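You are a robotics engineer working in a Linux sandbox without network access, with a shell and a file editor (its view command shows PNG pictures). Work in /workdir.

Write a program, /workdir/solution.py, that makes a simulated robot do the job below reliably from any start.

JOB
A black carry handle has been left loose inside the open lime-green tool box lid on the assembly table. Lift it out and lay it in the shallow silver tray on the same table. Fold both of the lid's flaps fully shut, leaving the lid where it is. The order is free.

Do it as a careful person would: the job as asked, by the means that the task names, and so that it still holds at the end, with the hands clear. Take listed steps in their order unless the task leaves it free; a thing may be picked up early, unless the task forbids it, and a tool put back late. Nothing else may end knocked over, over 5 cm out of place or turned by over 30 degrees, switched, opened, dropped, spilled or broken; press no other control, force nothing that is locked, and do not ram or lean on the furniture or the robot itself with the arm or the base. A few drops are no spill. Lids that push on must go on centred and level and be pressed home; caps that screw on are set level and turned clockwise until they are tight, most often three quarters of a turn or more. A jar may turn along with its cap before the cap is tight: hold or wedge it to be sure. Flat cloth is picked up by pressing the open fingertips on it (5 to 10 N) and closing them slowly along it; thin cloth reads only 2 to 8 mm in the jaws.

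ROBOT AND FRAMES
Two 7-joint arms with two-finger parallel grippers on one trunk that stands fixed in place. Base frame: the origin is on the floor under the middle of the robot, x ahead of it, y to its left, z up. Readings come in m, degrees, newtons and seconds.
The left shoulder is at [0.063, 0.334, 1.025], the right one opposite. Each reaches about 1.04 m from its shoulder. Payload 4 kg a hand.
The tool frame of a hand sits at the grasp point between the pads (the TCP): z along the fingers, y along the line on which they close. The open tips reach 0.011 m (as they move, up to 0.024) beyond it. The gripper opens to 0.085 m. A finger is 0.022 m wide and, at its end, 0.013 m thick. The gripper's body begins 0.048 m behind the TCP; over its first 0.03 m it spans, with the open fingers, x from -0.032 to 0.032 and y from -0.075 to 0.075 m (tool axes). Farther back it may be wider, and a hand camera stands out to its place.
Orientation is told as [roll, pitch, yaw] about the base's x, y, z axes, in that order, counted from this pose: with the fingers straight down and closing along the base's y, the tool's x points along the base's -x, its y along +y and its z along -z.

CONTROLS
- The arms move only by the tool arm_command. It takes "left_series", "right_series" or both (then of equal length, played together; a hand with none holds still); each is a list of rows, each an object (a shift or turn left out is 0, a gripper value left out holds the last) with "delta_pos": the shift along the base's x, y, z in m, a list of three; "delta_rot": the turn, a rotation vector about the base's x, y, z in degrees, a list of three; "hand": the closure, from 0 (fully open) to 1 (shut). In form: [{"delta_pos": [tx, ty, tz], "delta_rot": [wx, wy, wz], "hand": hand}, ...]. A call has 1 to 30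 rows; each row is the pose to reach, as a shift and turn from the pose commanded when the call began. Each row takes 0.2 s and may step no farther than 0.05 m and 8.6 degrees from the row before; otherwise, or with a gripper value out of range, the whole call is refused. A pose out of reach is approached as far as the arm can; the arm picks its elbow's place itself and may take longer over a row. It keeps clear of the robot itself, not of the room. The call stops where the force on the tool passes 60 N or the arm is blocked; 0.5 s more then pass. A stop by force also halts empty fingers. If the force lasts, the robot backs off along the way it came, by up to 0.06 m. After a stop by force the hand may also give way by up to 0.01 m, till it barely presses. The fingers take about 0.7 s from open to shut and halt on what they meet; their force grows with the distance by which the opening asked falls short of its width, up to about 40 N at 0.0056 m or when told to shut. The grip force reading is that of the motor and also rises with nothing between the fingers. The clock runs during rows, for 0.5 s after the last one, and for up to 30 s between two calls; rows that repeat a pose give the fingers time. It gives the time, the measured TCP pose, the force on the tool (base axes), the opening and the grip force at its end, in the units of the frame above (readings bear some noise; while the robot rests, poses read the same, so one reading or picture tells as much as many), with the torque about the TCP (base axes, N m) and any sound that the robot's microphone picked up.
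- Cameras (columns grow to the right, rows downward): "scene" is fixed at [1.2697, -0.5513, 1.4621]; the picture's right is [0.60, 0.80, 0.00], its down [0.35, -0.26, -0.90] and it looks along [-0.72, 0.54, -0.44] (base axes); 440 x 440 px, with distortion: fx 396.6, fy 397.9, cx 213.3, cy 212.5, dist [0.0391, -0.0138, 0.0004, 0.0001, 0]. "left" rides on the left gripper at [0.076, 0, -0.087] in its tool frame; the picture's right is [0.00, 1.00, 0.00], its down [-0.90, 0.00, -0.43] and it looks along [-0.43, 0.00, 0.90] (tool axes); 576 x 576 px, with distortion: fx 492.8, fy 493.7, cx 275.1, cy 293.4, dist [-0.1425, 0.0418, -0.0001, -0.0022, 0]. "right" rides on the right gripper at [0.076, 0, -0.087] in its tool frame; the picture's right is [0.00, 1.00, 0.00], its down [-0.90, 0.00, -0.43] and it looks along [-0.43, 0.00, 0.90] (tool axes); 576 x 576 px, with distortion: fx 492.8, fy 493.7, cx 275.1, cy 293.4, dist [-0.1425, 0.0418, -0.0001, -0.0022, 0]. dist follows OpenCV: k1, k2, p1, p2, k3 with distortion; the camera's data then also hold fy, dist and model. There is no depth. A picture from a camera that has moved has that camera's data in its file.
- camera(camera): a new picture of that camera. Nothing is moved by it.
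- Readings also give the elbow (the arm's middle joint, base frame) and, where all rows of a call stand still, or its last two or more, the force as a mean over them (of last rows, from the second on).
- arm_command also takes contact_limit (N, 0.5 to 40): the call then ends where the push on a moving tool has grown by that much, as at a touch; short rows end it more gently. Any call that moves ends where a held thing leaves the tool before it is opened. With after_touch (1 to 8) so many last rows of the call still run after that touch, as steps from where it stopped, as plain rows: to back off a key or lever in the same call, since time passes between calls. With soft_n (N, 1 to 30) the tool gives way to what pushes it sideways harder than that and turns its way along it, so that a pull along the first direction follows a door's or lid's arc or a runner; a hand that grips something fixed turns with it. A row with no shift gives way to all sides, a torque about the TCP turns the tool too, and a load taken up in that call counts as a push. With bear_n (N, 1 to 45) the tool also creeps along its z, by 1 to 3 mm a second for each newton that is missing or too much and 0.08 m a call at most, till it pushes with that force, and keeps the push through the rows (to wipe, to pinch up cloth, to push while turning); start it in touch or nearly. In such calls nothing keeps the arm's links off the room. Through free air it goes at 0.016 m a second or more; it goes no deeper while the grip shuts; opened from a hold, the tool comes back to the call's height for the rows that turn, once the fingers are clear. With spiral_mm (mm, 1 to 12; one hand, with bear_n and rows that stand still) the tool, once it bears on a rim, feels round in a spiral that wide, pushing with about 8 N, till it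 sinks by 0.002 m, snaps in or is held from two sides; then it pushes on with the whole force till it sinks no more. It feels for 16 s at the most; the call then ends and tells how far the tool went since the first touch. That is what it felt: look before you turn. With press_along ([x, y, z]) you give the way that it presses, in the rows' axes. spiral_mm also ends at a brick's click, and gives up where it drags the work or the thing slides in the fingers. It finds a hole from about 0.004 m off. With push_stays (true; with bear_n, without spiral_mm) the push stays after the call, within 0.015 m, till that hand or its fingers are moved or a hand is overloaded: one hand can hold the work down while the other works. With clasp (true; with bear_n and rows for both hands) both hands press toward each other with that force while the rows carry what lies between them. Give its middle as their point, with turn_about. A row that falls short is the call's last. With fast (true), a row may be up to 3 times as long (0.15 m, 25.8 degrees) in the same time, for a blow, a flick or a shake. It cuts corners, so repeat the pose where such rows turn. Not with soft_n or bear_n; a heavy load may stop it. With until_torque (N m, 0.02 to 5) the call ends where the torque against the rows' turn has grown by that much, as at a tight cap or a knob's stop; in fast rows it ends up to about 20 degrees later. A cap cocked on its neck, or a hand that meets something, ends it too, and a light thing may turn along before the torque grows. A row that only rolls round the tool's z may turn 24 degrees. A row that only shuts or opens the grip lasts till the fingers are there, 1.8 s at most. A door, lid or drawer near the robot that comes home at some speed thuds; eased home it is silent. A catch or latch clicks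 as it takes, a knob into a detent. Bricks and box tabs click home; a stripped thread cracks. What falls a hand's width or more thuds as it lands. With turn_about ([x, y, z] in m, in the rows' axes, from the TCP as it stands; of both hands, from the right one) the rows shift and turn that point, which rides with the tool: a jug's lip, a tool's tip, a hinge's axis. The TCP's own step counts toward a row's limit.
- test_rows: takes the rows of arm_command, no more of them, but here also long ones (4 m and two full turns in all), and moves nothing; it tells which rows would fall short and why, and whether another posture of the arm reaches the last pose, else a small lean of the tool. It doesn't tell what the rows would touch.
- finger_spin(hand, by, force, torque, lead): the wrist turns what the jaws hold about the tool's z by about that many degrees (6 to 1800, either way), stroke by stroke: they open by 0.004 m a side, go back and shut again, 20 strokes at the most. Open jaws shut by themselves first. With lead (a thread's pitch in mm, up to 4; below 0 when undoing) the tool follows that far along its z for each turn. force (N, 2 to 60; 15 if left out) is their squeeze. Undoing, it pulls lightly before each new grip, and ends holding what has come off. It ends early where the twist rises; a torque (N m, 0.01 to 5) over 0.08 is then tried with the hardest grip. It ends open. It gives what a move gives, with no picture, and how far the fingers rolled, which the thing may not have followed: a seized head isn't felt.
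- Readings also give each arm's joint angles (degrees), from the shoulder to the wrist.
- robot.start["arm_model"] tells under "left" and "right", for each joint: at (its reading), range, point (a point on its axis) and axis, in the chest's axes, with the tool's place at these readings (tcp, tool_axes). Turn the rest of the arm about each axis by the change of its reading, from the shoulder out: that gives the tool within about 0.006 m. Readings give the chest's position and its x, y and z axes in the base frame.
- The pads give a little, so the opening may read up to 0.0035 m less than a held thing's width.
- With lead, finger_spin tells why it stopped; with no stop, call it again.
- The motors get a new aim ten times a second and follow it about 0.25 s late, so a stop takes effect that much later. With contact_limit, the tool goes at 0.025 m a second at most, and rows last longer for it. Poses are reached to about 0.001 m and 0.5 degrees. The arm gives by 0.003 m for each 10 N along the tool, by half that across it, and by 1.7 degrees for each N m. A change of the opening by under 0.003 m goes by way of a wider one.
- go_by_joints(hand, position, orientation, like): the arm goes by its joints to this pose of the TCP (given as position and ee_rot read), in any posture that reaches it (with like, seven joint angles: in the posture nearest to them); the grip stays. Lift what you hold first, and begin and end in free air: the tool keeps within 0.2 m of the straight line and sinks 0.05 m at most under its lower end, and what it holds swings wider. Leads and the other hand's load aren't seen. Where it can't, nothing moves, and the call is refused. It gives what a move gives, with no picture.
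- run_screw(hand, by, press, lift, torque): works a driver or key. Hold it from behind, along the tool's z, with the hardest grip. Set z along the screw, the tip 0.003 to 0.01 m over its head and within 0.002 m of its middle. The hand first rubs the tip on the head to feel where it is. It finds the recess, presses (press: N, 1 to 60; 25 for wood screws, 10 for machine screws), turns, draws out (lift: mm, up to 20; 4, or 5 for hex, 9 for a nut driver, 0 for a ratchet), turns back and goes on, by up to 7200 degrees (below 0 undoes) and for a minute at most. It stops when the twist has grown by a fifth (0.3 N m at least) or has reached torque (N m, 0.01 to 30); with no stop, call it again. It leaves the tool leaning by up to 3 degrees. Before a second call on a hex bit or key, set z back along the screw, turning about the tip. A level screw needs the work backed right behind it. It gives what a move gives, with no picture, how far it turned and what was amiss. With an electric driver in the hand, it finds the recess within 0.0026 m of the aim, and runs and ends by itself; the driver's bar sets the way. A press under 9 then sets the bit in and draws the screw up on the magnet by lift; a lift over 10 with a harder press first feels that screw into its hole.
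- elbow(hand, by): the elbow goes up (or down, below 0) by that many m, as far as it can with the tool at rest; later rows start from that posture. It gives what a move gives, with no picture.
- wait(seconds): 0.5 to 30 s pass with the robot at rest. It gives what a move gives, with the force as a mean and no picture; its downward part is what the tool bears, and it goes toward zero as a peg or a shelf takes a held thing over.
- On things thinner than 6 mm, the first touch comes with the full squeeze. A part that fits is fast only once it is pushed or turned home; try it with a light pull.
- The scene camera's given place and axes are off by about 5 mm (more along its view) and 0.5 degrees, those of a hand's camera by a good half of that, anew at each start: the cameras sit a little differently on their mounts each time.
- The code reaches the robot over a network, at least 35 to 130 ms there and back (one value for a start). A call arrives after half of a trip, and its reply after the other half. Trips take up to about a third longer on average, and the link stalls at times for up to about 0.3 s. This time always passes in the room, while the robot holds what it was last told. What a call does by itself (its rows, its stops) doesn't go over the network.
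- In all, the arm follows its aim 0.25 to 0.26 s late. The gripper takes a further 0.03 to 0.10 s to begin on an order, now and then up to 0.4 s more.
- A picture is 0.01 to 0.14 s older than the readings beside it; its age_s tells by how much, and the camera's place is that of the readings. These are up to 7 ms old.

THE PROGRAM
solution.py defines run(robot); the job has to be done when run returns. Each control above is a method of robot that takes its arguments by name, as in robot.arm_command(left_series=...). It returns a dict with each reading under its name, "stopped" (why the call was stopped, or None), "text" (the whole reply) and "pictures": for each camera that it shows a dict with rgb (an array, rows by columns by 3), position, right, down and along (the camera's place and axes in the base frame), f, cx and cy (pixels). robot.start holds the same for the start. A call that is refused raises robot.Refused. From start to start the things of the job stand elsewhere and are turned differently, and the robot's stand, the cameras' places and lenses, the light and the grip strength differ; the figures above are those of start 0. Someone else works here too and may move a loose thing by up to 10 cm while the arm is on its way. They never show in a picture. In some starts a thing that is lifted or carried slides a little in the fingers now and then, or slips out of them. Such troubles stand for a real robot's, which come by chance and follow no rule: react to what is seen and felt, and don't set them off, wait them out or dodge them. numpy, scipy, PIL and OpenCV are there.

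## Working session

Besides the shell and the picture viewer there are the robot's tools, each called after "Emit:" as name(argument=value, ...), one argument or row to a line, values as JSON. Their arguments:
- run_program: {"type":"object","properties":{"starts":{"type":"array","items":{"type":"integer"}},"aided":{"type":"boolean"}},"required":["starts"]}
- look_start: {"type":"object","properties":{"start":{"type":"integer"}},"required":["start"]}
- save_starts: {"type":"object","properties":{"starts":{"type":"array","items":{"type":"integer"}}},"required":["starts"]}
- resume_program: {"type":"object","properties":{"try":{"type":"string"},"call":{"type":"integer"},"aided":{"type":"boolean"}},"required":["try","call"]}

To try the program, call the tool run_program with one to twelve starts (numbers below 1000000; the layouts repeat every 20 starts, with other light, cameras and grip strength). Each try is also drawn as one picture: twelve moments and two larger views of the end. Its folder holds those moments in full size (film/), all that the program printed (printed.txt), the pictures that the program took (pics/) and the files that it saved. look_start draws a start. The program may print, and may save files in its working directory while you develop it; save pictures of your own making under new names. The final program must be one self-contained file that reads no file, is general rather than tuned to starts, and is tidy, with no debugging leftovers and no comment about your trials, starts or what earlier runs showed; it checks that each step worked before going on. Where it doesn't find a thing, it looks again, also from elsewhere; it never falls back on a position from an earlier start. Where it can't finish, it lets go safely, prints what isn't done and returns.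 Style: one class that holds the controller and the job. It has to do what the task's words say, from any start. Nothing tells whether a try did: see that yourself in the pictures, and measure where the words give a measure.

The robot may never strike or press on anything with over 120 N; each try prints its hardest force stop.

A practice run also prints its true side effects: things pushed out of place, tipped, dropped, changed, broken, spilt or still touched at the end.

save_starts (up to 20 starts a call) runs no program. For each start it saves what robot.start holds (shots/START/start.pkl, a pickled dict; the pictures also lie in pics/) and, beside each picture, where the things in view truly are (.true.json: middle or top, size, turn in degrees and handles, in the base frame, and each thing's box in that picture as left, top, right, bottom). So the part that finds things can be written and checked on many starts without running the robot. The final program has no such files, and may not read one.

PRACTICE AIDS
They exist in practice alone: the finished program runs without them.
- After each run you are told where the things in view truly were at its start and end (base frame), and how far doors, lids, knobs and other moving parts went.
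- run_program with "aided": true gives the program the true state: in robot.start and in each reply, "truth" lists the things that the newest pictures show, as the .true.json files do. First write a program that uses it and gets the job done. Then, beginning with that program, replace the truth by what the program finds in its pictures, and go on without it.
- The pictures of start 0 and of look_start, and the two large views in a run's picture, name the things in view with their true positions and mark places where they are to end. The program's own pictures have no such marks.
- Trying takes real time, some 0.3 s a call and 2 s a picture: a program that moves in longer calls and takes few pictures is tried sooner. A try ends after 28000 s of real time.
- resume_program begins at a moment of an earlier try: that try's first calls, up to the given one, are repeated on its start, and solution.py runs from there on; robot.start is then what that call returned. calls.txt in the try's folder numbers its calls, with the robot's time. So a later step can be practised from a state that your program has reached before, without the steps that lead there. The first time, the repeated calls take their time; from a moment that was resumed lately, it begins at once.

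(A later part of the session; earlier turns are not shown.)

```bash
cd /workdir; sed -n 330,640p dev/job.py
```

```text
            normals += [(run[1], -run[0])] * count
    weights, normals = np.vstack(weights), unit(np.reshape(normals, (-1, 2)))
    probes = project(view, weights @ vertices)[:, None] + normals[:, None] * np.array([[-3], [2.5]])
    keep = (sample(silhouette(view, parts), probes)[:, 1] < 0.5) & (sample(view['free'], probes).min(axis=1) > 0.5)
    if screens is not None:
        keep[keep] = ~hidden(view['camera'][:3, 3], weights[keep] @ vertices, screens)
    return weights[keep], normals[keep]


def edge_offsets(image, pixels, normals, reach):
    """How far along each normal the image falls off most steeply, and by how much."""
    offsets = np.arange(-reach - 2, reach + 3)
    profile = sample(image, pixels[:, None] + normals[:, None] * offsets[:, None])
    drop = profile[:, :-2] - profile[:, 2:]
    best = 1 + np.argmax((drop * np.exp(-0.5 * (offsets[1:-1] / reach) ** 2))[:, 1:-1], axis=1)
    before, peak, after = (drop[np.arange(len(best)), best + k] for k in (-1, 0, 1))
    return offsets[best + 1] + np.clip(0.5 * (after - before) / np.maximum(2 * peak - before - after, 1e-6), -1, 1), peak


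def fit_outline(views, feature, shape, guess, spread, reaches, screens=None):
    """Fits shape(values) to the edges of a feature image; gives the values and the share of the outline on edges."""
    guess, spread = np.array(guess, float), np.array(spread, float)
    values = guess.copy()
    for reach in reaches:
        parts = shape(values)
        variants = [np.vstack(parts)] + [np.vstack(shape(values + step)) for step in np.diag(spread / 1000)]
        rows = []
        for view in views:
            weights, normals = outline(view, parts, screens)
            pixels, *nudged = (project(view, weights @ vertices) for vertices in variants)
            slopes = [1000 * ((moved - pixels) * normals).sum(axis=1) for moved in nudged]
            rows.append(np.transpose([*edge_offsets(view[feature], pixels, normals, reach), *slopes]))
        rows = np.vstack(rows)
        if len(rows) < 25:
            return guess, 0.0
        miss, strength, slope = rows[:, 0], np.clip(rows[:, 1] / 0.2 - 0.5, 0, 1), rows[:, 2:]
        step = np.zeros(len(values))
        for _ in range(4):
            weight = strength / (1 + (4 * (miss - slope @ step) / reach) ** 2) / (2 + reach)
            step = np.linalg.solve(slope.T * weight @ slope + np.eye(len(values)),
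                                   slope.T @ (weight * miss) + (guess - values) / spread)
        values += step * spread
    on_edge = np.minimum(2 * strength, 1) * np.exp(-(1.5 * miss / reach) ** 2)
    leverage = (slope @ np.linalg.inv(slope.T @ slope + 10 * np.eye(len(values))) * slope).sum(axis=1)
    return values, np.average(on_edge, weights=leverage + 0.5 * leverage.mean())


def scan(view, image, height, strips, score, step, yaws):
    """Slides and turns a pattern of strips (x, y, length, width) over a level plane; gives (score, pose), best first.

    score gets each strip's mean of the image, which is NaN where the strip is mostly out of sight.
    """
    middle, count = on_plane(view, (IMAGE_SIZE / 2,) * 2, height), int(0.4 / step)
    square = np.float32([(0, 0), (2, 0), (2, 2), (0, 2)]) * count
    layers, found = np.dstack([image * view['free'], view['free']]), []
    for yaw in yaws:
        plane = frame(middle, turn(Z, yaw))
        pixels = project(view, placed(plane, np.c_[(square - count) * step, np.zeros(4)]))
        top = cv2.warpPerspective(layers, cv2.getPerspectiveTransform(np.float32(pixels), square), (2 * count,) * 2)
        sums = {size: cv2.blur(top, tuple(int(s / step) | 1 for s in size)) for size in {strip[2:] for strip in strips}}
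        means = {size: np.where(s[..., 1] > 0.5, s[..., 0] / (s[..., 1] + 1e-6), np.nan) for size, s in sums.items()}
        scores = np.nan_to_num(score(np.array([np.roll(means[strip[2:]], (-round(strip[1] / step), -round(strip[0] / step)), (0, 1))
                                               for strip in strips])), nan=-1)
        for _ in range(3):
            _, value, _, peak = cv2.minMaxLoc(scores)
            found.append((value, plane @ frame(np.r_[(np.array(peak) - count) * step, 0])))
            cv2.circle(scores, peak, int(0.05 / step), -1, -1)
    return sorted(found, key=lambda item: -item[0])


class ToolBoxJob:
    """The controller of both arms, and the job that it does with them."""

    def __init__(self, robot):
        self.robot = robot
        self.state = dict(robot.start)
        self.mounts = {hand: np.linalg.inv(self.tool(hand)) @ self.stated_camera(robot.start['pictures'][hand])
                       for hand in PARKING}
        self.station = self.lid = self.tray = None
        self.flaps = {1: 90.0, -1: 90.0}
        self.lid_is_empty = False
        self.held = {hand: None for hand in PARKING}
        self.cramped = set()
        self.failed_grasps = []
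        self.doubted = None
        self.ways_to_shift = [self.tow, self.drag]
        self.undone = {'handle': 'the handle is not in the tray', 1: 'the left flap is not shut', -1: 'the right flap is not shut'}

    # The job

    def run(self):
        self.attempt(self.get_ready, self.find_station, self.find_tray, self.move_handle)
        if self.lid_is_empty:
            self.attempt(self.shut_flaps)
        self.attempt(self.withdraw)
        print('Not done: ' + ', '.join(self.undone.values()) + '.' if self.undone else 'Done.')

    def attempt(self, *steps):
        """Takes the steps in turn, up to the first one that fails."""
        try:
            for step in steps:
                step()
        except (RuntimeError, self.robot.Refused) as trouble:
            print(f'Stopped: {trouble}.')

    def get_ready(self):
        """Brings both arms into an elbow-up posture and calibrates their cameras on the open fingers."""
        rise = [{'delta_pos': [0, 0, height], 'hand': 0} for height in (0.025, 0.05)]
        self.call('arm_command', left_series=rise, right_series=rise)
        for hand in PARKING:
            self.take_posture(hand)
            self.calibrate(hand, [self.robot.start['pictures'][hand], self.shoot(hand)])

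    def move_handle(self):
        """Finds, picks and lays down the handle until it is seen to lie in the tray."""
        handle, expected = None, placed(self.lid, [HANDLE_SEARCH[0] + (0.97,)])[0]
        for attempt in range(20):
            if attempt and self.nearer_hand(expected) == 'right':
                self.find_lid()
            elif attempt:
                self.find_tray()
            before, handle = handle, self.find_handle(expected)
            expected = handle[:3, 3]
            self.lid_is_empty = abs(placed(np.linalg.inv(self.lid), [expected])[0, 1]) > HINGE_Y
            if self.in_tray(handle):
                del self.undone['handle']
                return
            if same_place(before, handle):
                self.ways_to_shift.reverse()
            plan = self.plan_transfer(handle)
            grip_cost = plan['grip_cost'] if plan else np.inf
            if grip_cost > 10 and self.shift_clear(handle, grip_cost):
                continue
            if plan:
                if self.pick(plan, 0.007 + 0.002 * len(self.failed_grasps)):
                    self.lid_is_empty = True
                    expected = self.deliver(plan)
            elif max(self.flaps.values()) > 45 and self.lid_is_empty:
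                self.shut_flaps()  # That makes room for the hand beside the lid.
            else:
                raise RuntimeError('there is no room to grip the handle')
        raise RuntimeError('the handle could not be brought to the tray')

    def shift_clear(self, handle, grip_cost):
        """Shifts the handle to where it can be gripped better; tells whether there was a way to try."""
        hands = sorted(PARKING, key=lambda hand: hand != self.nearer_hand(handle[:3, 3]))
        shifts, costs = self.better_places(hands[0], handle, grip_cost)
        return len(shifts) > 0 and any(way(hand, handle, shifts, costs) for hand in hands for way in self.ways_to_shift)

    def tow(self, hand, handle, shifts, costs):
        """Grips the handle however it can and draws it along just off the floor."""
        plan = self.plan_tow(hand, handle, shifts, costs)
        if plan and self.pick(plan, 0.02):
            raised = frame(0.006 * Z) @ self.tool(hand)
            if self.slide(hand, raised, guard=7):
                self.slide(hand, frame(plan['shift']) @ raised, guard=7)
            self.set_down(hand, 0.05)
        return plan is not None

    def drag(self, hand, handle, shifts, costs):
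        """Sets the shut fingertips on the handle and walks it sideways under them."""
        path = self.plan_drag(hand, handle, shifts, costs)
        if path is None:
            return False
        self.take_turn(hand)
        self.set_opening(hand, 0)
        if not self.travel(hand, path[0] @ frame(-0.03 * Z)):
            return False
        if self.confirm_handle(hand, handle) is not None:
            self.slide(hand, frame(0.004 * Z) @ path[0], guard=2.5, step=0.004)
            if not self.slide(hand, frame(-0.007 * Z) @ path[0], guard=2.5, step=0.002):
                path[:, 2, 3] += self.tool(hand)[2, 3] - path[0, 2, 3]
                strokes = tool_at(line_through([coordinates(pose) for pose in path], 0.005)[0])
                self.follow(hand, [path[0]] * 3 + list(strokes), guard=12, bear_n=5, press_along=[0, 0, -1])
            self.slide(hand, frame(0.005 * Z) @ self.tool(hand) @ frame(-0.025 * Z), guard=10)
        return True

    def pick(self, plan, tolerance):
        """Grips the handle as planned, provided that it is still there and feels as wide as it should."""
        hand, back = plan['hand'], frame(-STANDOFF * Z)
        self.take_turn(hand)
        self.set_opening(hand, plan['opening'])
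        if not self.travel(hand, plan['grasp'] @ back):
            self.failed_grasps.append(plan['grasp'])
            return False
        handle = self.confirm_handle(hand, plan['handle'])
        if handle is None:
            return False
        grasp = handle @ np.linalg.inv(plan['handle']) @ plan['grasp']
        self.slide(hand, grasp @ back)
        self.slide(hand, grasp, guard=5)
        short = (grasp[:3, 3] - self.tool(hand)[:3, 3]) @ grasp[:3, 2]
        handle = self.confirm_handle(hand, handle)
        if handle is not None:
            if short < 0.004 and abs(self.set_opening(hand, 0) - plan['width']) < tolerance:
                self.held[hand] = np.linalg.inv(self.tool(hand)) @ handle
            if self.holding(hand):
                return True
            self.failed_grasps.append(grasp)
            self.set_opening(hand, plan['opening'])
        self.slide(hand, self.tool(hand) @ back, guard=10)
        return False

    def deliver(self, plan):
        """Carries the gripped handle to the tray or to the handover place; tells where it should now be."""
        hand = plan['hand']
        origin, hold, above = self.tool(hand), self.held[hand], self.hover(hand, plan['place'])
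        self.ease_out(hand)
        if self.holding(hand) and plan['to_tray']:
            self.come_down_in_the_open(hand, above)
        if self.holding(hand) and not self.travel(hand, above) and self.holding(hand):
            self.failed_grasps.append(origin)
            self.travel(hand, self.hover(hand, origin))
        self.set_down(hand, 0.06)
        where = (self.tool(hand) @ hold)[:3, 3]
        return np.r_[where[:2], self.floor_under(where) + 0.02]

    def ease_out(self, hand):
        """Raises the gripped handle a little, turning and shifting it away from whatever it could catch on."""
        tool, hold, shifts = self.tool(hand), self.held[hand], np.arange(-0.012, 0.013, 0.004)
        middle = (tool @ hold)[:3, 3]
        x, y, yaws = grid(shifts, shifts, range(-24, 25, 4))
        stages = [frame(middle + share * np.c_[x, y, 0 * x] + rise * Z, turn(Z, share * yaws)) @ frame(-middle) @ tool
                  for share, rise in ((0.5, 0.006), (1, 0.012), (1, 0.03), (1, 0.05))]
        costs = sum((1 - self.clearance(poses, self.opening(hand), 0.012, hold) / 0.012) ** 2 for poses in stages)
        self.slide(hand, stages[1][np.argmin(costs + 8 * np.hypot(x, y) + np.abs(yaws) / 120)], guard=7)

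    def come_down_in_the_open(self, hand, goal):
        """Crosses to the tray's side of the near press, so that the handle is high only where a fall would do no harm."""
        hold = self.held[hand]
        origin, target = ((np.linalg.inv(self.station) @ pose @ hold)[:3, 3] for pose in (self.tool(hand), goal))
        if origin[1] > PRESS_LINES[0] and origin[2] < 0.95:
            return
        spots = np.transpose(grid(np.arange(-0.3, 0.11, 0.025), np.arange(0.66, 0.83, 0.02), TRAY_FLOOR + 0.06))
        stops = frame((spots - target) @ self.station[:3, :3].T) @ goal
        high = origin + np.linspace(0, 1.6, 33).clip(0, 1)[:, None, None] * (spots - origin)
        hazards = [(np.linalg.norm((high - target)[..., :2], axis=-1), 1), (high[..., 0] - TABLE_EDGE, 2)]
        hazards += [(high[..., 1] - line, 0.4) for line in PRESS_LINES]
        costs = sum(weight * np.exp(-(distance / 0.11) ** 2).sum(axis=0) for distance, weight in hazards)
        costs += 8 * np.linalg.norm(spots - target, axis=1) + tightness(self.clearance(stops, self.opening(hand), 0.03, hold), 0.03)
        costs += strain_cost(hand, stops) + strain_cost(hand, frame(0.1 * Z) @ stops)
        if np.isfinite(costs.min()):
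            self.travel(hand, stops[np.argmin(costs)])

    def hover(self, hand, place):
        """The pose a little above a place at which the held handle has the most room."""
        poses = frame(np.outer((0.045, 0.03, 0.024, 0.019), Z)) @ place
        return poses[np.argmax(self.clearance(poses, self.opening(hand), 0.012, self.held[hand]))]

    def set_down(self, hand, depth):
        """Lowers the handle, if it is still held, until it touches, lets it go and draws the fingers off it."""
        if not self.holding(hand):
            return
        self.slide(hand, frame(-depth * Z) @ self.tool(hand), guard=2.5)
        self.held[hand] = None
        self.set_opening(hand, self.opening(hand) + 0.016)
        self.slide(hand, self.tool(hand) @ frame(-0.035 * Z), guard=8)

    def shut_flaps(self):
        for side in (1, -1):
            for _ in range(3):
                self.find_lid()
                if self.flaps[side] > 45:
                    self.fold_flap(side)
                if self.flap_is_shut(side):
                    self.undone.pop(side, None)
                    break

    def fold_flap(self, side):
        """Takes the flap's tab loosely between the fingers and eases it down on the inner one."""
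        hand, start = 'right', self.flaps[side]
        entry, back = self.flap_pose(side, start, 0.04, 0.018), frame(-0.04 * Z)
        self.set_opening(hand, 0.04)
        if not self.travel(hand, entry @ back):
            return
        if not self.slide(hand, entry, guard=5):
            self.slide(hand, entry @ back, guard=10)
            return
        angles = np.r_[start, np.arange(start, 15, -3), np.linspace(15, 5.5, 14)]
        openings = np.interp(angles, [35, 55, 90], [0.05, 0.022, 0.02])
        gaps = np.interp(angles, [60, 90], [0, 0.008])
        self.follow(hand, [self.flap_pose(side, *step) for step in zip(angles, openings, gaps)], 8, openings)
        self.flaps[side] = 0.0
        self.slide(hand, frame(-side * 0.011 * self.lid[:3, 1] - 0.001 * Z) @ self.tool(hand), guard=8, step=0.0004)
        self.slide(hand, self.tool(hand) @ frame(-0.03 * Z), guard=8)

    def flap_pose(self, side, angle, opening, gap):
        """The tool pose with the tab between the fingers, at a gap from the inner one."""
        leaning = turn(X, side * np.interp(angle, [15, 90], [33, 0]))
        axes = leaning @ turn(Y, np.interp(angle, [10, 90], [-12, -22])) @ CAMERA_OUTWARD
        tab = placed(flap_frame(side, angle), [TAB_RADIUS * Y])[0]
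        overlap = np.interp(angle, [40, 90], [0.014, 0.016])
        tips = tab + leaning @ (side * (opening / 2 - gap) * Y - overlap * Z)
        return self.lid @ frame(tips - fingertip(opening) * axes[:, 2], axes)

    def flap_is_shut(self, side):
        """Feels for the flap's free edge with the shut fingertips."""
        hand = 'right'
        tips = self.lid @ tool_at((-0.03, side * 0.052, SHUT_FLAP_TOP, 0, -10, 0))
        touching = frame(0.0019 * Z) @ tips @ frame(-fingertip(0) * Z)
        self.set_opening(hand, 0)
        if not self.travel(hand, frame(0.03 * Z) @ touching):
            return False
        touched = not self.slide(hand, frame(-0.008 * Z) @ touching, guard=3, step=0.002)
        height = self.tool(hand)[2, 3] - touching[2, 3]
        self.slide(hand, frame(0.03 * Z) @ touching)
        return touched and height < 0.003

    def withdraw(self):
        """Lays down what a hand still holds and parks both hands."""
        for hand in PARKING:
```

```bash
cd /workdir; sed -n 640,960p dev/job.py
```

```text
        for hand in PARKING:
            self.set_down(hand, 0.35)
            if self.lid is not None and self.travel(hand, tool_at(PARKING[hand])):
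                self.set_opening(hand, FULL_OPEN)

    # Finding things

    @staticmethod
    def stated_camera(shot):
        return frame(shot['position'], np.transpose([shot['right'], shot['down'], shot['along']]))

    @staticmethod
    def undistorted(shot, camera):
        """A view: feature images for an ideal lens, the pixels that show the scene, and the camera's pose."""
        lens = np.array([[shot['f'], 0, shot['cx']], [0, shot.get('fy', shot['f']), shot['cy']], [0, 0, 1]])
        ideal = np.array([[FOCAL, 0, IMAGE_SIZE / 2], [0, FOCAL, IMAGE_SIZE / 2], [0, 0, 1]])
        u, v = cv2.initUndistortRectifyMap(lens, np.array(shot.get('dist', np.zeros(5)), float), None, ideal,
                                           (IMAGE_SIZE, IMAGE_SIZE), cv2.CV_32FC1)
        rgb = cv2.remap(shot['rgb'], u, v, cv2.INTER_LINEAR, borderMode=cv2.BORDER_REPLICATE).astype(np.float32)
        rows, columns = shot['rgb'].shape[:2]
        lime = 1.6 * np.maximum(rgb[..., 1] - rgb[..., 2], 0) / (rgb[..., 1] + 40)
        dark = -np.log(rgb.max(axis=2) + 15) - 0.8 * lime
        return {'camera': camera, 'free': np.float32((u > 1) & (u < columns - 2) & (v > 1) & (v < rows - 2)),
                'dark': cv2.morphologyEx(dark, cv2.MORPH_OPEN, cv2.getStructuringElement(cv2.MORPH_ELLIPSE, (7, 7))),
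                'lines': np.minimum(cv2.morphologyEx(dark, cv2.MORPH_TOPHAT, np.ones((11, 11), np.uint8)), 0.5),
                'lime': cv2.morphologyEx(np.minimum(lime, 0.6), cv2.MORPH_OPEN, np.ones((13, 13), np.uint8)),
                'red': np.log(rgb[..., 0] + 15)}

    def shoot(self, hand):
        return self.call('camera', camera=hand)['pictures'][hand]

    def calibrate(self, hand, shots):
        """Corrects the camera's place on the hand by where the open pads appear."""
        mount = self.mounts[hand]
        views = [self.undistorted(shot, np.eye(4)) for shot in shots]
        for view in views:
            view['free'] = np.zeros_like(view['free'])
            view['free'][:560, 105:535] = 1

        def seen_from_camera(values):
            return frame(values[:3], turn(values[3:])) @ np.linalg.inv(mount)

        fits = [fit_outline(views, 'dark', lambda values: [placed(seen_from_camera(values), pad) for pad in PADS],
                            (0, 0, depth, 0, 0, 0), [0.004] * 3 + [0.3] * 3, (24, 16, 10, 6, 4, 3))
                for depth in (-0.004, 0, 0.004)]
        values, quality = max(fits, key=lambda result: result[1])
        if quality > 0.4:
            self.mounts[hand] = np.linalg.inv(seen_from_camera(values))

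    def picture(self, hand):
        """A view of the hand's camera, with the fingers masked out."""
        shot, tool = self.shoot(hand), self.tool(hand)
        view = self.undistorted(shot, tool @ self.mounts[hand])
        half = self.opening(hand) / 2
        links = [(-0.02, 0.02, half, half + 0.03, -0.05, -0.022), (-0.02, 0.02, 0.04, 0.075, -0.07, -0.035)]
        boxes = list(gripper_boxes(2 * half)[:6]) + mirrored(links)
        parts = [placed(tool, corners(box + np.tile([-0.002, 0.002], 3))) for box in boxes]
        view['free'] *= 1 - silhouette(view, parts)
        return view

    def look_at(self, hand, target, distance, slant=np.zeros(3)):
        """A view of a point from above, slanting either way along a level vector; None if there is no room."""
        self.take_turn(hand)
        ranges, pitches, rolls = grid(distance + np.arange(-0.08, 0.13, 0.04), np.arange(-42, 32, 6), np.arange(-36, 37, 6))
        sights = turn(X, rolls) @ turn(Y, pitches) @ LOOKING_DOWN
        eyes = target - ranges[:, None] * sights[:, :, 2]
        tools = frame(eyes, sights) @ np.linalg.inv(self.mounts[hand])
        costs = np.abs(ranges - distance) / 0.04
        costs += sum(3 * hidden(eyes, target + 0.02 * way, self.obstacles()) for way in (X, -X, Y, -Y, 0 * Z))
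        costs += np.minimum(*(angle_between(sights[:, :, 2], way * slant - Z) for way in (-1, 1))) / 6
        costs[strain(hand, tools) > -0.02] = np.inf
        best, _ = cheapest(costs, lambda chosen: 3 * tightness(self.clearance(tools[chosen], FULL_OPEN, 0.04) - 0.01, 0.03), 50)
        if best is None or not self.travel(hand, tools[best]):
            return None
        self.set_opening(hand, FULL_OPEN)
        return self.picture(hand)

    def find_station(self):
        """Looks for the lid from high up, and anchors the model of the station to it."""
        for shift in (0, 0.15, -0.15):
            self.slide('right', frame(shift * Y) @ tool_at(PARKING['right']), step=0.04)
            self.station = self.lid = self.guess_lid(self.picture('right'))
            if self.lid is not None:
                self.find_lid()
                self.station = self.lid
                return
        raise RuntimeError('the lid is not to be seen')

    def find_lid(self):
        """Measures the lid's pose and the angles of its flaps."""
        for distance in (0.38, 0.44, 0.34):
            targets = placed(self.lid, [(0.06, 0, HINGE_Z), (-0.13, 0, HINGE_Z)])
            views = [view for view in (self.look_at('right', target, distance) for target in targets) if view]
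            values, quality = self.fit_lid(views) if views else (None, 0)
            if quality > 0.4:
                self.lid = frame((values[0], values[1], 0), turn(Z, values[2]))
                self.flaps = {1: values[3], -1: values[4]}
                return
        raise RuntimeError('the lid could not be measured')

    def fit_lid(self, views):
        """The lid's x, y, yaw and flap angles by its outline, y refined by the dividers in sight; and the quality."""
        fits = [fit_outline(views, 'lime', lid_parts, (*self.lid[:2, 3], heading(self.lid), *angles),
                            (0.02, 0.02, 3, *(8 if angle else 0.1 for angle in angles)), (30, 20, 14, 10, 6, 4, 3))
                for angles in itertools.product((0, 90), repeat=2)]
        values, quality = max(fits, key=lambda fit: fit[1] - 0.001 * np.abs(fit[0][3:] - list(self.flaps.values())).sum())
        dividers = np.array([DIVIDER_Y, -DIVIDER_Y])[values[3:] > 45]
        if not len(dividers):
            return values, quality
        shifts = np.arange(-0.008, 0.0081, 0.0005)
        flank, shift, divider, along = grid((0, -0.0035, 0.0035), shifts, dividers, np.arange(-0.17, 0.171, 0.005))
        points = placed(frame((values[0], values[1], DIVIDER_TOP), turn(Z, values[2])), np.c_[along, divider + shift + flank, 0 * along])
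        reds = np.concatenate([sample(view['red'], project(view, points.reshape(3 * len(shifts), -1, 3))) for view in views], axis=1)
        top, *flanks = reds.reshape(3, len(shifts), -1)
        values[1] += shifts[np.argmax((top - np.maximum(*flanks)).clip(-0.3, 0.3).mean(axis=1))]
        return fit_outline(views, 'lime', lid_parts, values, (0.02, 0.00002, 3, *np.where(values[3:] > 45, 8, 0.1)), (6, 4, 3))

    @staticmethod
    def guess_lid(view):
        """The pose at which the open lid best covers the largest lime patch, or None."""
        patches = cv2.findContours(np.uint8((view['lime'] > 0.5) * view['free']), cv2.RETR_EXTERNAL, cv2.CHAIN_APPROX_SIMPLE)[0]
        patch = max(patches, key=cv2.contourArea, default=None)
        if patch is None or cv2.contourArea(patch) < 15000:
            return None
        lime = cv2.fillConvexPoly(np.zeros_like(view['free']), cv2.convexHull(patch), 1)
        middle = on_plane(view, np.argwhere(lime).mean(axis=0)[::-1], HINGE_Z)

        def mismatch(values):
            return (np.abs(silhouette(view, lid_parts((*values, 90, 90))) - lime) * view['free']).sum()

        shifts = np.transpose(grid(np.arange(-0.2, 0.21, 0.025), np.arange(-0.1, 0.11, 0.025), 0))
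        simplex = min(np.r_[middle[:2], 0] + shifts, key=mismatch) + np.vstack([np.zeros(3), np.diag([0.02, 0.02, 5])])
        x, y, yaw = minimize(mismatch, simplex[0], method='Nelder-Mead', options={'initial_simplex': simplex, 'maxfev': 150}).x
        return frame((x, y, 0), turn(Z, yaw))

    def find_tray(self):
        spots = list(placed(self.station, [spot + (TABLE_TOP,) for spot in TRAY_SEARCH]))
        if not any(self.track_tray(spot) for spot in ([] if self.tray is None else [self.tray[:3, 3]]) + spots):
            raise RuntimeError('the tray is not to be seen')

    def track_tray(self, target):
        """Looks at a point, and then at the tray, until a view finds the tray where the one before did."""
        distance = 0.5 if self.tray is None else 0.4
        known = self.tray
        for _ in range(3):
            view = self.look_at('left', target, distance)
            tray = view and self.spot_tray(view)
            if tray is None:
                return False
            if known is not None and np.linalg.norm(tray[:3, 3] - known[:3, 3]) < 0.012:
                self.tray = tray
                return True
            known, target, distance = tray, tray[:3, 3], distance - 0.04
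        return False

    def spot_tray(self, view):
        """The tray's pose by the thin dark line of its rim, or None."""
        length, width = TRAY_HALF
        strips = [(x * length, y * width, 0.065, 0.004) for x in (-0.62, 0, 0.62) for y in (-1, 1)]
        strips += [(x * length, y * width, 0.004, 0.045) for x in (-1, 1) for y in (-0.45, 0.45)]

        def score(means):
            return np.sqrt(np.nan_to_num(means, nan=0.04).clip(0)).mean(axis=0) ** 2

        _, rough = scan(view, view['lines'], TRAY_RIM - 0.004, strips, score, 0.003, range(0, 180, 3))[0]
        yaws = heading(rough) + np.arange(-3, 4)
        value, tray = scan(view, view['lines'], TRAY_RIM - 0.004, strips, score, 0.0015, yaws)[0]
        return frame((*tray[:2, 3], TRAY_FLOOR), tray[:3, :3]) if value > 0.15 else None

    def find_handle(self, expected):
        """The handle's pose from two views, looking first where it is expected and then all over the station."""
        spots = placed(self.station, [spot + (1.1,) for spot in HANDLE_SEARCH])
        spots[:, 2] = [self.floor_under(spot) + 0.02 for spot in spots]
        for target in [expected, expected] + sorted(spots, key=lambda spot: np.linalg.norm(spot - expected)):
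            first = self.look_at(self.nearer_hand(target), target, 0.32)
            for guess in self.spot_handle(first) if first else []:
                middle, across = guess[:3, 3], unit(np.cross(Z, guess[:3, 0]))
                second = self.look_at(self.nearer_hand(middle), middle, 0.28, 0.55 * across)
                handle, quality = self.fit_any_way_up([first, second], guess @ frame(BAR_MIDDLE)) if second else (None, 0)
                if quality > 0.5 and self.ends_on_edges([first, second], handle) > 0.3:
                    return handle
        raise RuntimeError('the handle is not to be seen')

    def spot_handle(self, view):
        """The likeliest poses of the handle in one view: dark bars of its size whose outline fits."""
        strips = [(x, 0, 0.05, 0.008) for x in (-0.05, 0, 0.05)] + [(0, y, 0.09, 0.008) for y in (-0.025, 0.025)]
        strips += [(x, 0, 0.016, 0.016) for x in (-0.108, 0.108)]

        def score(means):
            bar = np.fmin.reduce(means[:3]) + 0 * means[1]
            contrasts = np.nan_to_num(bar - means[3:], nan=0.3).clip(-1, 1)
            return contrasts[:2].min(axis=0) + 0.5 * contrasts.sum(axis=0) + 0 * bar

        found = sum((scan(view, view['dark'], height, strips, score, 0.003, range(0, 180, 6)) for height in (0.885, 0.98, 1.05)), [])
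        bars = []
        for value, bar in sorted(found, key=lambda item: -item[0]):
            pixel = project(view, bar[:3, 3])
            new = all(np.linalg.norm(pixel - project(view, other[:3, 3])) > 60 for other in bars)
            if value > 0.7 and len(bars) < 4 and new and -0.01 < bar[2, 3] - self.floor_under(bar[:3, 3] + 0.08 * Z) < 0.07:
                bars.append(bar)
        fits = sorted((self.fit_any_way_up([view], bar) for bar in bars), key=lambda result: -result[1])
        return [handle for handle, quality in fits[:2] if quality > 0.4]

    def fit_handle(self, views, guess, spread, reaches):
        def pose(values):
            return frame(guess[:3, 3] + values[:3], turn(values[3:]) @ guess[:3, :3])

        values, quality = fit_outline(views, 'dark', lambda values: [placed(p, part) for p in [pose(values)] for part in HANDLE_PARTS],
                                      np.zeros(6), spread, reaches, self.obstacles(0))
        return pose(values), quality

    def fit_any_way_up(self, views, bar):
        """The best fit of the handle round a guess of its bar; lying flat counts as likelier than leaning or floating."""
        def rated(guess, flat):
            spread = (0.02, 0.02, 0.0002, 0.3, 0.3, 15) if flat else (0.02, 0.02, 0.03, 20, 20, 15)
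            handle, quality = self.fit_handle(views, guess, spread, (24, 16, 10, 6, 4, 3))
            if not flat:
                afloat = least_gap(solids(handle[None], HANDLE_BOXES), self.obstacles(0), 0.05)[0]
                quality *= 0.55 + 0.15 * len(views) * np.exp(-(afloat * len(views) / 0.02) ** 2)
            return handle, quality * self.share_in_sight(views, handle) ** 0.5, flat

        floor = frame(self.floor_under(bar[:3, 3]) * Z, turn(Z, heading(bar)))
        fits = [rated(bar @ frame(axes=turn(X, roll)) @ frame(-BAR_MIDDLE), False) for roll in range(0, 360, 90 // len(views))]
        for roll in range(0, 360, 90):
            lying = resting(floor, roll)
            middle = placed(lying, [BAR_MIDDLE])[0]
            fits.append(rated(frame(on_plane(views[0], project(views[0], bar[:3, 3]), middle[2]) - middle) @ lying, True))
        best, _, flat = max(fits, key=lambda fit: fit[1])
        fits += [rated(best @ frame(shift * X), flat) for shift in (-0.018, 0.018)]
        return max(fits, key=lambda fit: fit[1])[:2]

    def share_in_sight(self, views, handle):
        points = placed(handle, BAR_MIDDLE + np.outer(np.linspace(-0.08, 0.08, 9), X))
        return np.mean([sample(view['free'], project(view, points[None])) * ~hidden(view['camera'][:3, 3], points, self.obstacles(0))
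                        for view in views])

    def ends_on_edges(self, views, handle):
        """How much of the outline of the handle's ends lies on edges; a mere dark strip has no such ends."""
        parts, on_edge, facing = [placed(handle, part) for part in HANDLE_PARTS], [], []
        for view in views:
            weights, normals = outline(view, parts, self.obstacles(0))
            pixels, moved = (project(view, weights @ np.vstack(parts) + shift * handle[:3, 0]) for shift in (0, 0.001))
            miss, strength = edge_offsets(view['dark'], pixels, normals, 3)
            on_edge.extend(np.clip(strength / 0.1 - 1, 0, 1) * np.exp(-(miss / 2) ** 2))
            facing.extend(((moved - pixels) * normals).sum(axis=1) ** 2 + 1e-9)
        return np.average(on_edge, weights=facing)

    def confirm_handle(self, hand, handle):
        """The handle's pose in a new close view, or None if it seems to have moved, unless that was just disproved."""
        if same_place(self.doubted, handle):
            return handle
        seen, quality = self.fit_handle([self.picture(hand)], handle, (0.003, 0.003, 0.0003, 0.2, 0.2, 1.5), (24, 16, 12, 8, 8))
        moved = np.linalg.norm(placed(seen, HANDLE_POINTS) - placed(handle, HANDLE_POINTS), axis=1).max()
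        if quality > 0.4 and moved < 0.005:
            return seen
        self.doubted = handle
        return None

    def in_tray(self, handle):
        points = placed(np.linalg.inv(self.tray) @ handle, HANDLE_POINTS)
        return (np.abs(points[:, :2]) < TRAY_HALF).all() and abs(points[:, 2].min()) < 0.006 and abs(handle[2, 0]) < 0.04

    # Planning

    def obstacles(self, play=LID_PLAY):
        """Everything that stands still, as solids; the station is widened by the lid's play in its nest."""
        station = np.array(STATION_BOXES + mirrored(STATION_BOXES_EITHER_SIDE)) + (-play, play, 0, 0, 0, 0)
        groups = [solids(self.station, station), solids(self.lid, LID_BOXES + mirrored(LID_BOXES_EITHER_SIDE))]
        groups += [solids(self.lid @ flap_frame(side, angle), FLAP_BOXES) for side, angle in self.flaps.items()]
        if self.tray is not None:
            (x, y), rim = TRAY_HALF, TRAY_RIM - TRAY_FLOOR
            groups.append(solids(self.tray, [(-x, x, -y, y, -0.004, 0), (-x - 0.002, 0.003 - x, -y, y, 0, rim),
                                             (x - 0.003, x + 0.002, -y, y, 0, rim)] + mirrored([(-x, x, y - 0.003, y + 0.002, 0, rim)])))
        return joined(groups)

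    def floor_under(self, point):
        """The height of the highest surface straight below a point."""
        poses, halves = self.obstacles(0)
        local = placed(np.linalg.inv(poses), [point])[:, 0]
        below = (np.abs(local[:, :2]) < halves[:, :2]).all(axis=1) & (local[:, 2] > halves[:, 2]) & (poses[:, 2, 2] > 0.99)
        return np.max((poses[:, 2, 3] + halves[:, 2])[below], initial=0)

    def clearance(self, tools, openings, far, hold=None):
        groups = [solids(tools, gripper_boxes(openings))]
        if hold is not None:
            groups.append(solids(tools @ hold, HANDLE_BOXES))
        return least_gap(joined(groups), self.obstacles(), far)

    def nearer_hand(self, point):
        return 'left' if placed(np.linalg.inv(self.station), [point])[0, 1] > 0.19 else 'right'

    def plan_transfer(self, handle):
        """The best grasp and place: the tray if a hand reaches both, or else the handover place."""
        plans, handover = [], placed(self.station, [HANDOVER_SPOTS[0] + (TABLE_TOP,)])[0]
        handover_cost = 15 if np.linalg.norm(handle[:3, 3] - handover) > 0.05 else 45
        for hand in PARKING:
            grasps, costs, openings, widths = self.plan_grasps(hand, handle)
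            for to_tray in (True, False) if hand == 'left' else (False,):
                best, place, cost = self.plan_place(hand, np.linalg.inv(grasps) @ handle, costs, widths, to_tray)
                if best is not None:
                    plans.append({'hand': hand, 'handle': handle, 'grasp': grasps[best], 'opening': openings[best],
                                  'width': widths[best], 'grip_cost': costs[best], 'place': place, 'to_tray': to_tray,
                                  'cost': cost + handover_cost * (not to_tray)})
        return min(plans, key=lambda plan: plan['cost'], default=None)

    def plan_grasps(self, hand, handle, sites=GRIP_SITES, pitches=(-30, -18, -8, 0, 8, 18, 30)):
        """For each way of approach the best grasp that has room: poses, costs, openings and expected widths."""
        options = [self.site_grasps(handle, pitches, *site) for site in sites]
        grasps, costs, openings, widths = (np.concatenate(column) for column in zip(*options))
        costs += sum(strain_cost(hand, pose) for pose in (grasps, grasps @ frame(-STANDOFF * Z), frame(0.07 * Z) @ grasps))
        for failed in self.failed_grasps:
            apart = np.linalg.norm(grasps[..., :3, 3] - failed[:3, 3], axis=-1) / 0.008
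            costs += 4 * np.exp(-apart ** 2 - (angle_between(grasps[..., :3, 2], failed[:3, 2]) / 10) ** 2)
        for pose, opening in ((grasps, openings), (grasps, widths), (grasps @ frame(-0.03 * Z), openings)):
            live = np.isfinite(costs)
            costs[live] += tightness(self.clearance(pose[live], opening[live], 0.008), 0.008) / 2
        ways = np.nonzero(np.isfinite(costs).any(axis=1))[0]
        best = ways, costs[ways].argmin(axis=1)
        return grasps[best], costs[best], openings[best], widths[best]

    @staticmethod
```

```bash
cd /workdir; sed -n 960,1270p dev/job.py
```

```text
    @staticmethod
    def site_grasps(handle, pitches, middle, section, cost, needs_back):
        """Grasps across one site of the handle, a row for each way of approach and a column for each depth and gap."""
        middle, sides = placed(handle, [middle])[0], np.array(section) @ handle[:3, :3].T
        lengthwise, section = unit(np.cross(*sides)), np.linalg.norm(sides, axis=1)
        usable = abs(lengthwise[2]) < 0.75 and (handle[2, 2] < -0.5 or not needs_back)
        rolls, pitches, ways = (column[:, None] for column in grid(np.arange(-48, 49, 4) if usable else [], pitches, (-1, 1)))
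        overlaps, choice = grid(GRIP_DEPTHS, range(5))
        gaps = np.array([(0.012, 0.012), (0.006, 0.006), (0.003, 0.006), (0.006, 0.003), (0.003, 0.003)])[choice]
        down = unit(lengthwise * lengthwise[2] - Z)
        level = np.transpose([lengthwise, np.cross(down, lengthwise), down])
        square = level @ turn(Z, 90 - 90 * ways) @ turn(X, rolls)
        across, deep = np.abs(square[..., 1] @ sides.T), np.abs(square[..., 2] @ sides.T)
        facing = (across / section).argmax(axis=-1)[..., None]
        skew = np.degrees(np.arccos(np.clip((across / section).max(axis=-1), 0, 1)))
        widths = 2 * across.sum(axis=-1) - 0.002 * np.sin(np.radians(2 * skew))
        openings = widths + gaps.sum(axis=1)
        beyond = overlaps + (np.take_along_axis(deep, facing, -1) - np.take_along_axis(deep, 1 - facing, -1))[..., 0]
        along = (beyond - 0.008 * np.abs(np.sin(np.radians(pitches)))) / np.cos(np.radians(pitches)) - fingertip(widths)
        shift = (gaps[:, 0] - gaps[:, 1])[:, None] / 2 * Y + along[..., None] * Z
        grasps = frame(middle, square @ turn(Y, pitches)) @ frame(shift)
        costs = cost + np.interp(overlaps, GRIP_DEPTHS, DEPTH_COSTS) + np.where(needs_back & (overlaps > 0.02), np.inf, 0)
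        costs = costs + (0.003 / gaps).sum(axis=1) ** 2 / 2 + (skew / 25) ** 2 + (pitches / 20) ** 2
        return grasps, costs, openings, np.broadcast_to(widths, costs.shape)

    def plan_place(self, hand, holds, hold_costs, widths, to_tray):
        """The best hold (by index), the tool pose that lays the handle down with it, and their cost."""
        if to_tray:
            spots, spot_costs = self.tray @ frame(np.outer((0, -0.016, 0.016, -0.029, 0.029), Y)), np.array([0, 2, 2, 6, 6])
        else:
            spots = self.station @ frame([spot + (TABLE_TOP,) for spot in HANDOVER_SPOTS])
            spot_costs = 30 * np.linalg.norm(spots[:, :3, 3] - spots[0, :3, 3], axis=1)
        spot, yaws, rolls, pitches = grid(range(len(spots)), (0, 180), np.arange(-180, 180, 5), (0, -8, 8) if to_tray else (0,))
        rests = resting(spots[spot] @ frame(axes=turn(Z, yaws)), rolls, pitches)
        rest_costs = spot_costs[spot] + np.minimum((((rolls + 45) % 90 - 45) / 8) ** 2, 8) + (pitches / 3) ** 2
        releases = np.linalg.inv(holds)
        hold, rest = np.nonzero(releases[:, :3, 2] @ rests[:, 2, :3].T < -0.55)
        tools = rests[rest] @ releases[hold]

        def extra_cost(chosen):
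            places, opening = tools[chosen], widths[hold[chosen]] + 0.016
            poses = (frame(0.014 * Z) @ places, frame(0.034 * Z) @ places, places @ frame(-0.035 * Z))
            gaps = np.min([self.clearance(pose, opening, 0.02) for pose in poses], axis=0)
            return (tightness(self.clearance(places, opening, 0.006), 0.006) + tightness(gaps - 0.003, 0.017)
                    + np.max([strain_cost(hand, pose) for pose in poses[1:]], axis=0))

        best, cost = cheapest(hold_costs[hold] + rest_costs[rest] + strain_cost(hand, tools), extra_cost, 500)
        return (None, None, cost) if best is None else (hold[best], tools[best], cost)

    def better_places(self, hand, handle, grip_cost):
        """The level shifts of the handle that are open and make it clearly easier to grip, and the cost of each place."""
        along, leans, pitches = grid((-0.05, 0, 0.05), range(-45, 46, 3), (-15, 0, 15))
        rays = 0.3 * (turn(X, leans) @ turn(Y, pitches))[:, :, 2]

        def place_cost(pose):
            points = placed(pose, BAR_MIDDLE + np.outer(along, X))
            covered = hidden(points + rays, points, self.obstacles(0)).mean()
            return self.plan_grasps(hand, pose, GRIP_SITES[:1], (-18, 0))[1].min(initial=30) + 60 * covered

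        shifts, middle = SHIFTS @ turn(Z, heading(handle)).T, handle[:3, 3]
        shifts = shifts[[abs(self.floor_under(middle + shift) - self.floor_under(middle)) < 0.035 for shift in shifts]]
        for share in (0.25, 0.5, 0.75, 1):
            moved = solids(frame(share * shifts + 0.01 * Z) @ handle, HANDLE_BOXES)
            shifts = shifts[least_gap(moved, self.obstacles(0), 0.0) > -0.002]
        costs = np.array([place_cost(frame(shift) @ handle) + 15 * np.linalg.norm(shift) for shift in shifts])
        better = costs < min(grip_cost, place_cost(handle)) - 2.5
        return shifts[better], costs[better]

    def plan_tow(self, hand, handle, shifts, shift_costs):
        """The best grasp and shift for drawing the handle along, or None."""
        grasps, costs, openings, widths = self.plan_grasps(hand, handle)
        grasp, shift = grid(np.arange(len(grasps)), np.arange(len(shifts)))

        def extra_cost(chosen):
            poses = [frame(share * shifts[shift[chosen]] + 0.006 * Z) @ grasps[grasp[chosen]] for share in (0.25, 0.5, 0.75, 1)]
            poses.append(poses[-1] @ frame(-0.035 * Z))
            gaps = np.min([self.clearance(pose, widths[grasp[chosen]] + 0.004, 0.008) for pose in poses], axis=0)
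            return tightness(gaps, 0.008) + strain_cost(hand, poses[-1])

        best, _ = cheapest(costs[grasp] + shift_costs[shift], extra_cost, 500)
        return None if best is None else {'hand': hand, 'handle': handle, 'grasp': grasps[grasp[best]], 'shift': shifts[shift[best]],
                                          'opening': openings[grasp[best]], 'width': widths[grasp[best]]}

    def plan_drag(self, hand, handle, shifts, shift_costs):
        """Tool poses that draw the handle along, or None. They zigzag along the bar, since a straight pull would tip it."""
        spots = np.array([spot for spot, low, high in DRAG_SITES if low <= np.clip(handle[2, 2], -1, 1) <= high])
        sites, insets, sides, yaws, leans, pitches = grid(range(len(spots)), (-0.4, 0, 0.3, 0.6, 0.85), (0, 180), range(0, 360, 90),
                                                          range(0, 56, 5), range(-36, 37, 9))
        half_height, half_width = np.abs(handle[2, 1:3]) @ [(0.0132, 0.0075), (0.0075, 0.0132)]
        level = turn(Z, heading(handle) + sides)
        contacts = placed(handle, spots[sites]) + half_height * Z - half_width * insets[:, None] * level[:, :, 1]
        axes = level @ turn(X, leans) @ turn(Y, pitches) @ turn(Z, yaws) @ CAMERA_OUTWARD
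        down = -axes[:, 2]
        lowest = np.clip(down / 0.3, -1, 1) * (0.006, 0.009, fingertip(0) - 0.005) + 0.005 * down
        tools = frame(contacts, axes) @ frame(-lowest)
        costs = 50 * np.abs(spots[sites, 0]) + 3 * insets + (leans + np.abs(pitches)) / 10 + strain_cost(hand, tools)
        eyes = (tools @ frame(-0.03 * Z) @ self.mounts[hand])[:, :3, 3]
        costs += 2 * hidden(eyes, placed(handle, spots[sites]), self.obstacles(0))
        live = np.isfinite(costs)
        costs[live] += tightness(self.clearance(tools[live], 0.0, 0.005), 0.005)
        options = grid(np.argsort(costs)[:200], range(len(shifts)), (-0.02, 0.02, 0), (0, 0.15, 0.3))

        def walk(share, swing, touch, shift, stroke, righting):
            """The tool poses after a share of the way, as the hand rights itself, and the handle's poses."""
            moves = frame(share * shifts[shift] + swing * stroke[:, None] * unit(handle[:3, 0] * (1, 1, 0)))
            righted = frame(contacts[touch], turn(level[touch, :, 0], -share * righting * leans[touch]))
            return moves @ righted @ frame(-contacts[touch]) @ tools[touch], moves @ handle

        def extra_cost(chosen):
            totals = np.zeros(len(chosen))
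            for share, swing in ((0.1, 1), (0.4, 0), (0.7, 1), (1, 1), (1, 0)):
                poses, handles = walk(share, swing, *(option[chosen] for option in options))
                room = least_gap(solids(frame(0.01 * Z) @ handles, HANDLE_BOXES), self.obstacles(0), 0.002) + 0.003
                totals += tightness(np.minimum(self.clearance(poses, 0.0, 0.005), room), 0.005) / 3
            return totals + strain_cost(hand, poses @ frame(-0.03 * Z))

        touch, shift, stroke, righting = options
        best, _ = cheapest(costs[touch] + shift_costs[shift] + 40 * (stroke == 0) + 3 * righting, extra_cost, 500)
        if best is None:
            return None
        count = 2 * int(np.linalg.norm(shifts[shift[best]]) / 0.005 + 1)
        return np.array([walk(step / count, step % 2, *(option[[best]] for option in options))[0][0] for step in range(count + 1)])

    def plan_route(self, hand, goal):
        """Tool coordinates along a way to the goal, or None. Failing a plain one, it first heads for the parking place."""
        start, parking = self.tool(hand), tool_at(PARKING[hand])
        route = self.plain_route(hand, start, goal)
        if route is None:
            out, back = (self.plain_route(hand, end, parking) or self.way_out(hand, end) for end in (start, goal))
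            if not (out and back):
                return None
            turnings = ((out[:index], self.plain_route(hand, tool_at(out[index]), goal)) for index in range(1, len(out) - 1))
            route = next((before + onward for before, onward in turnings if onward), out + back[::-1])
        return line_through(route, 0.01)[0]

    def way_out(self, hand, pose):
        """The corners of a way from a hemmed-in pose to the parking place, or None, found by a tree of random moves."""
        opening, hold, root = self.opening(hand), self.held[hand], coordinates(pose)
        first_gap, most_strain = self.clearance(pose[None], opening, 0.01, hold)[0], max(strain(hand, pose), 0) + 0.03
        scale, random = np.repeat([1, 250], 3), np.random.default_rng(0)

        def free(points):
            """Whether tool coordinates have room, the more the farther they are from the start."""
            wanted = np.minimum(first_gap - 0.002 + 0.15 * np.linalg.norm((points - root) / scale, axis=1), 0.008)
            tools = tool_at(points)
            return (self.clearance(tools, opening, 0.01, hold) > wanted) & (strain(hand, tools) < most_strain)

        def in_sight(start, end):
            return free(line_through([start, end], 0.005)[0]).all()

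        paths = [[root]]
        for _ in range(120):
            tips = np.array([path[-1] for path in paths])
            crowding = np.exp(-cdist(tips / scale, tips / scale, 'sqeuclidean') / 0.04 ** 2).sum(axis=1)
            odds = np.exp(40 * (tips[:, 2] - root[2])) / crowding ** 2
            parents = random.choice(len(paths), 24, p=odds / odds.sum())
            moves = scale * unit(random.normal(size=(24, 1, 6)) ** 3) * np.arange(0, 0.07, 0.005)[:, None]
            points = tips[parents, None] + moves
            steps = free(points.reshape(-1, 6)).reshape(24, -1).cumprod(axis=1).sum(axis=1) - 1
            paths += [paths[parent] + [line[step]] for parent, line, step in zip(parents, points, steps) if step > 1]
            rest = max(paths[-24:], key=lambda path: path[-1][2]) + [PARKING[hand]]
            if in_sight(*rest[-2:]):
                route = [rest.pop(0)]
                while rest:
                    skip = next((k for k in range(len(rest) - 1, 0, -1) if in_sight(route[-1], rest[k])), 0)
                    route, rest = route + [rest[skip]], rest[skip + 1:]
                return route
        return None

    def plain_route(self, hand, *ends):
        """The corners of a short and roomy way between two poses, or None: straight, or else up, over and down."""
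        opening, hold, ends = self.opening(hand), self.held[hand], np.array(ends)
        wanted = 0.03 if hold is None else 0.04
        end_gaps = self.clearance(ends, opening, wanted, hold)
        least = min(end_gaps.min() - 0.003, 0.004)
        most_strain = max(strain(hand, ends).max(), 0) + 0.03

        @functools.cache
        def leg_cost(start, end):
            if start == end:
                return 0
            tools = tool_at(line_through([start, end], 0.01)[0])
            if strain(hand, tools).max() > most_strain:
                return np.inf
            gaps = self.clearance(tools, opening, wanted, hold)
            return 0.06 * ((1 - gaps[1:] / wanted) ** 2).sum() if gaps.min() > least else np.inf

        def length_cost(route):
            """With a load, a stretch counts the more the higher it is and the nearer to the table's edge."""
            points, length = line_through(route, 0.04)
            x, _, z = placed(np.linalg.inv(self.station), points[:, :3]).T
            hazards = (z - TABLE_TOP) * (5 + 40 * np.exp(-((x - TABLE_EDGE) / 0.2) ** 2))
            return length if hold is None else length * (0.3 + hazards.mean())

        def cruise_cost(chosen):
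            route, total = routes[chosen[0]], 0
            for index in (1, 3, 2):
                total += leg_cost(*route[index:index + 2]) if np.isfinite(total) else 0
            return np.array([total])

        def climbs(pose, gap, height, back, pitch):
            point = coordinates(pose)
            rise = max(height - point[2], 0)
            for way in (np.r_[Z, 0, 0, 0], np.r_[pose[:3, 2] / pose[2, 2], 0, 0, 0]):
                top = point + way * rise - (back, 0, 0, 0, max(point[4] - pitch, 0), 0)
                yield [tuple(point), tuple(point + way * min(rise, 0.06 if gap < 0.006 else 0.015)), tuple(top)]

        routes = [[tuple(coordinates(pose)) for pose in ends for _ in range(3)]]
        for cruise in itertools.product(np.arange(0.92, 1.3, 0.04 if hold is None else 0.02), (0, 0.06, 0.12), (90, -22)):
            routes += [up + down[::-1] for up, down in itertools.product(*(climbs(*end, *cruise) for end in zip(ends, end_gaps)))]
        costs = [length_cost(route) + leg_cost(*route[:2]) + leg_cost(*route[4:]) for route in routes]
        best, _ = cheapest(np.array(costs), cruise_cost, 1)
        return None if best is None else routes[best]

    # Moving

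    def call(self, control, **arguments):
        reply = getattr(self.robot, control)(**arguments)
        self.state.update(reply)
        return reply

    def tool(self, hand):
        turned = Rotation.from_euler('xyz', self.state[f'{hand}_ee_rot'], degrees=True).as_matrix()
        return frame(self.state[f'{hand}_position'], turned @ FINGERS_DOWN)

    def opening(self, hand):
        return float(np.clip(self.state[f'{hand}_grip_width'], 0, FULL_OPEN))

    def holding(self, hand):
        if self.opening(hand) < 0.008:
            self.held[hand] = None
        return self.held[hand] is not None

    def set_opening(self, hand, width):
        if abs(width - self.opening(hand)) > 0.001:
            self.call('arm_command', **{f'{hand}_series': [{'hand': float(np.clip(1 - width / FULL_OPEN, 0, 1))}]})
        return self.opening(hand)

    def take_posture(self, hand):
        """Parks the arm by its joints, with the elbow up."""
        parking = tool_at(PARKING[hand])
        turned = Rotation.from_matrix(parking[:3, :3] @ FINGERS_DOWN).as_euler('xyz', degrees=True)
        try:
            self.call('go_by_joints', hand=hand, position=parking[:3, 3].tolist(), orientation=turned.tolist(), like=ELBOW_UP)
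        except self.robot.Refused:
            self.slide(hand, parking, step=0.03)
        self.cramped.discard(hand)

    def take_turn(self, hand):
        """Parks the other hand, so that this one has the room to itself."""
        for other, parking in PARKING.items():
            if other != hand and np.linalg.norm(self.tool(other)[:3, 3] - parking[:3]) > 0.02:
                self.travel(other, tool_at(parking))

    def follow(self, hand, poses, guard=None, openings=None, **options):
        """Runs through the poses, ending at a touch of guard newtons; tells whether it got to the last one."""
        if guard:
            options['contact_limit'] = guard
        for start in range(0, len(poses), 30):
            now, rows = self.tool(hand), []
            for index, pose in enumerate(poses[start:start + 30], start):
                rows.append({'delta_pos': (pose[:3, 3] - now[:3, 3]).tolist(),
                             'delta_rot': Rotation.from_matrix(pose[:3, :3] @ now[:3, :3].T).as_rotvec(degrees=True).tolist()})
                if openings is not None:
                    rows[-1]['hand'] = float(1 - openings[index] / FULL_OPEN)
            if self.call('arm_command', **{f'{hand}_series': rows}, **options)['stopped']:
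                return False
            miss = np.linalg.inv(self.tool(hand)) @ pose
            if np.linalg.norm(miss[:3, 3]) > 0.008 or Rotation.from_matrix(miss[:3, :3]).magnitude() > np.radians(4):
                self.cramped.add(hand)
                return False
        return True

    def slide(self, hand, goal, guard=None, step=0.008):
        """Goes straight to a pose."""
        return self.follow(hand, tool_at(line_through([coordinates(self.tool(hand)), coordinates(goal)], step)[0][1:]), guard)

    def travel(self, hand, goal):
        """Goes to a pose and tells whether it arrived. An arm that has fallen short first gets a fresh posture."""
        for _ in range(2):
            if hand in self.cramped and self.go_round(hand, tool_at(PARKING[hand])):
                self.take_posture(hand)
            arrived = self.go_round(hand, goal)
            if arrived or hand not in self.cramped:
                break
        return arrived

    def go_round(self, hand, goal):
        """Goes round the obstacles to a pose, slowly and by feel where it is narrow; tells whether it arrived."""
        route = self.plan_route(hand, goal)
        if route is None:
            return False
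        poses, loaded = tool_at(route), self.held[hand] is not None
        gaps = self.clearance(poses, self.opening(hand), 0.04, self.held[hand])
        narrow = np.convolve(gaps < 0.012, np.ones(5), 'full')[2:-2] > 0
        for is_narrow, stretch in itertools.groupby(range(1, len(poses)), key=lambda index: narrow[index]):
            stretch = list(stretch)
            stride = 1 if is_narrow else 2 if gaps[stretch].min() < 0.02 else 3
            if not self.follow(hand, poses[stretch[::-stride][::-1]], 7 if is_narrow else None):
                return False
        return self.holding(hand) == loaded


def run(robot):
    ToolBoxJob(robot).run()
```

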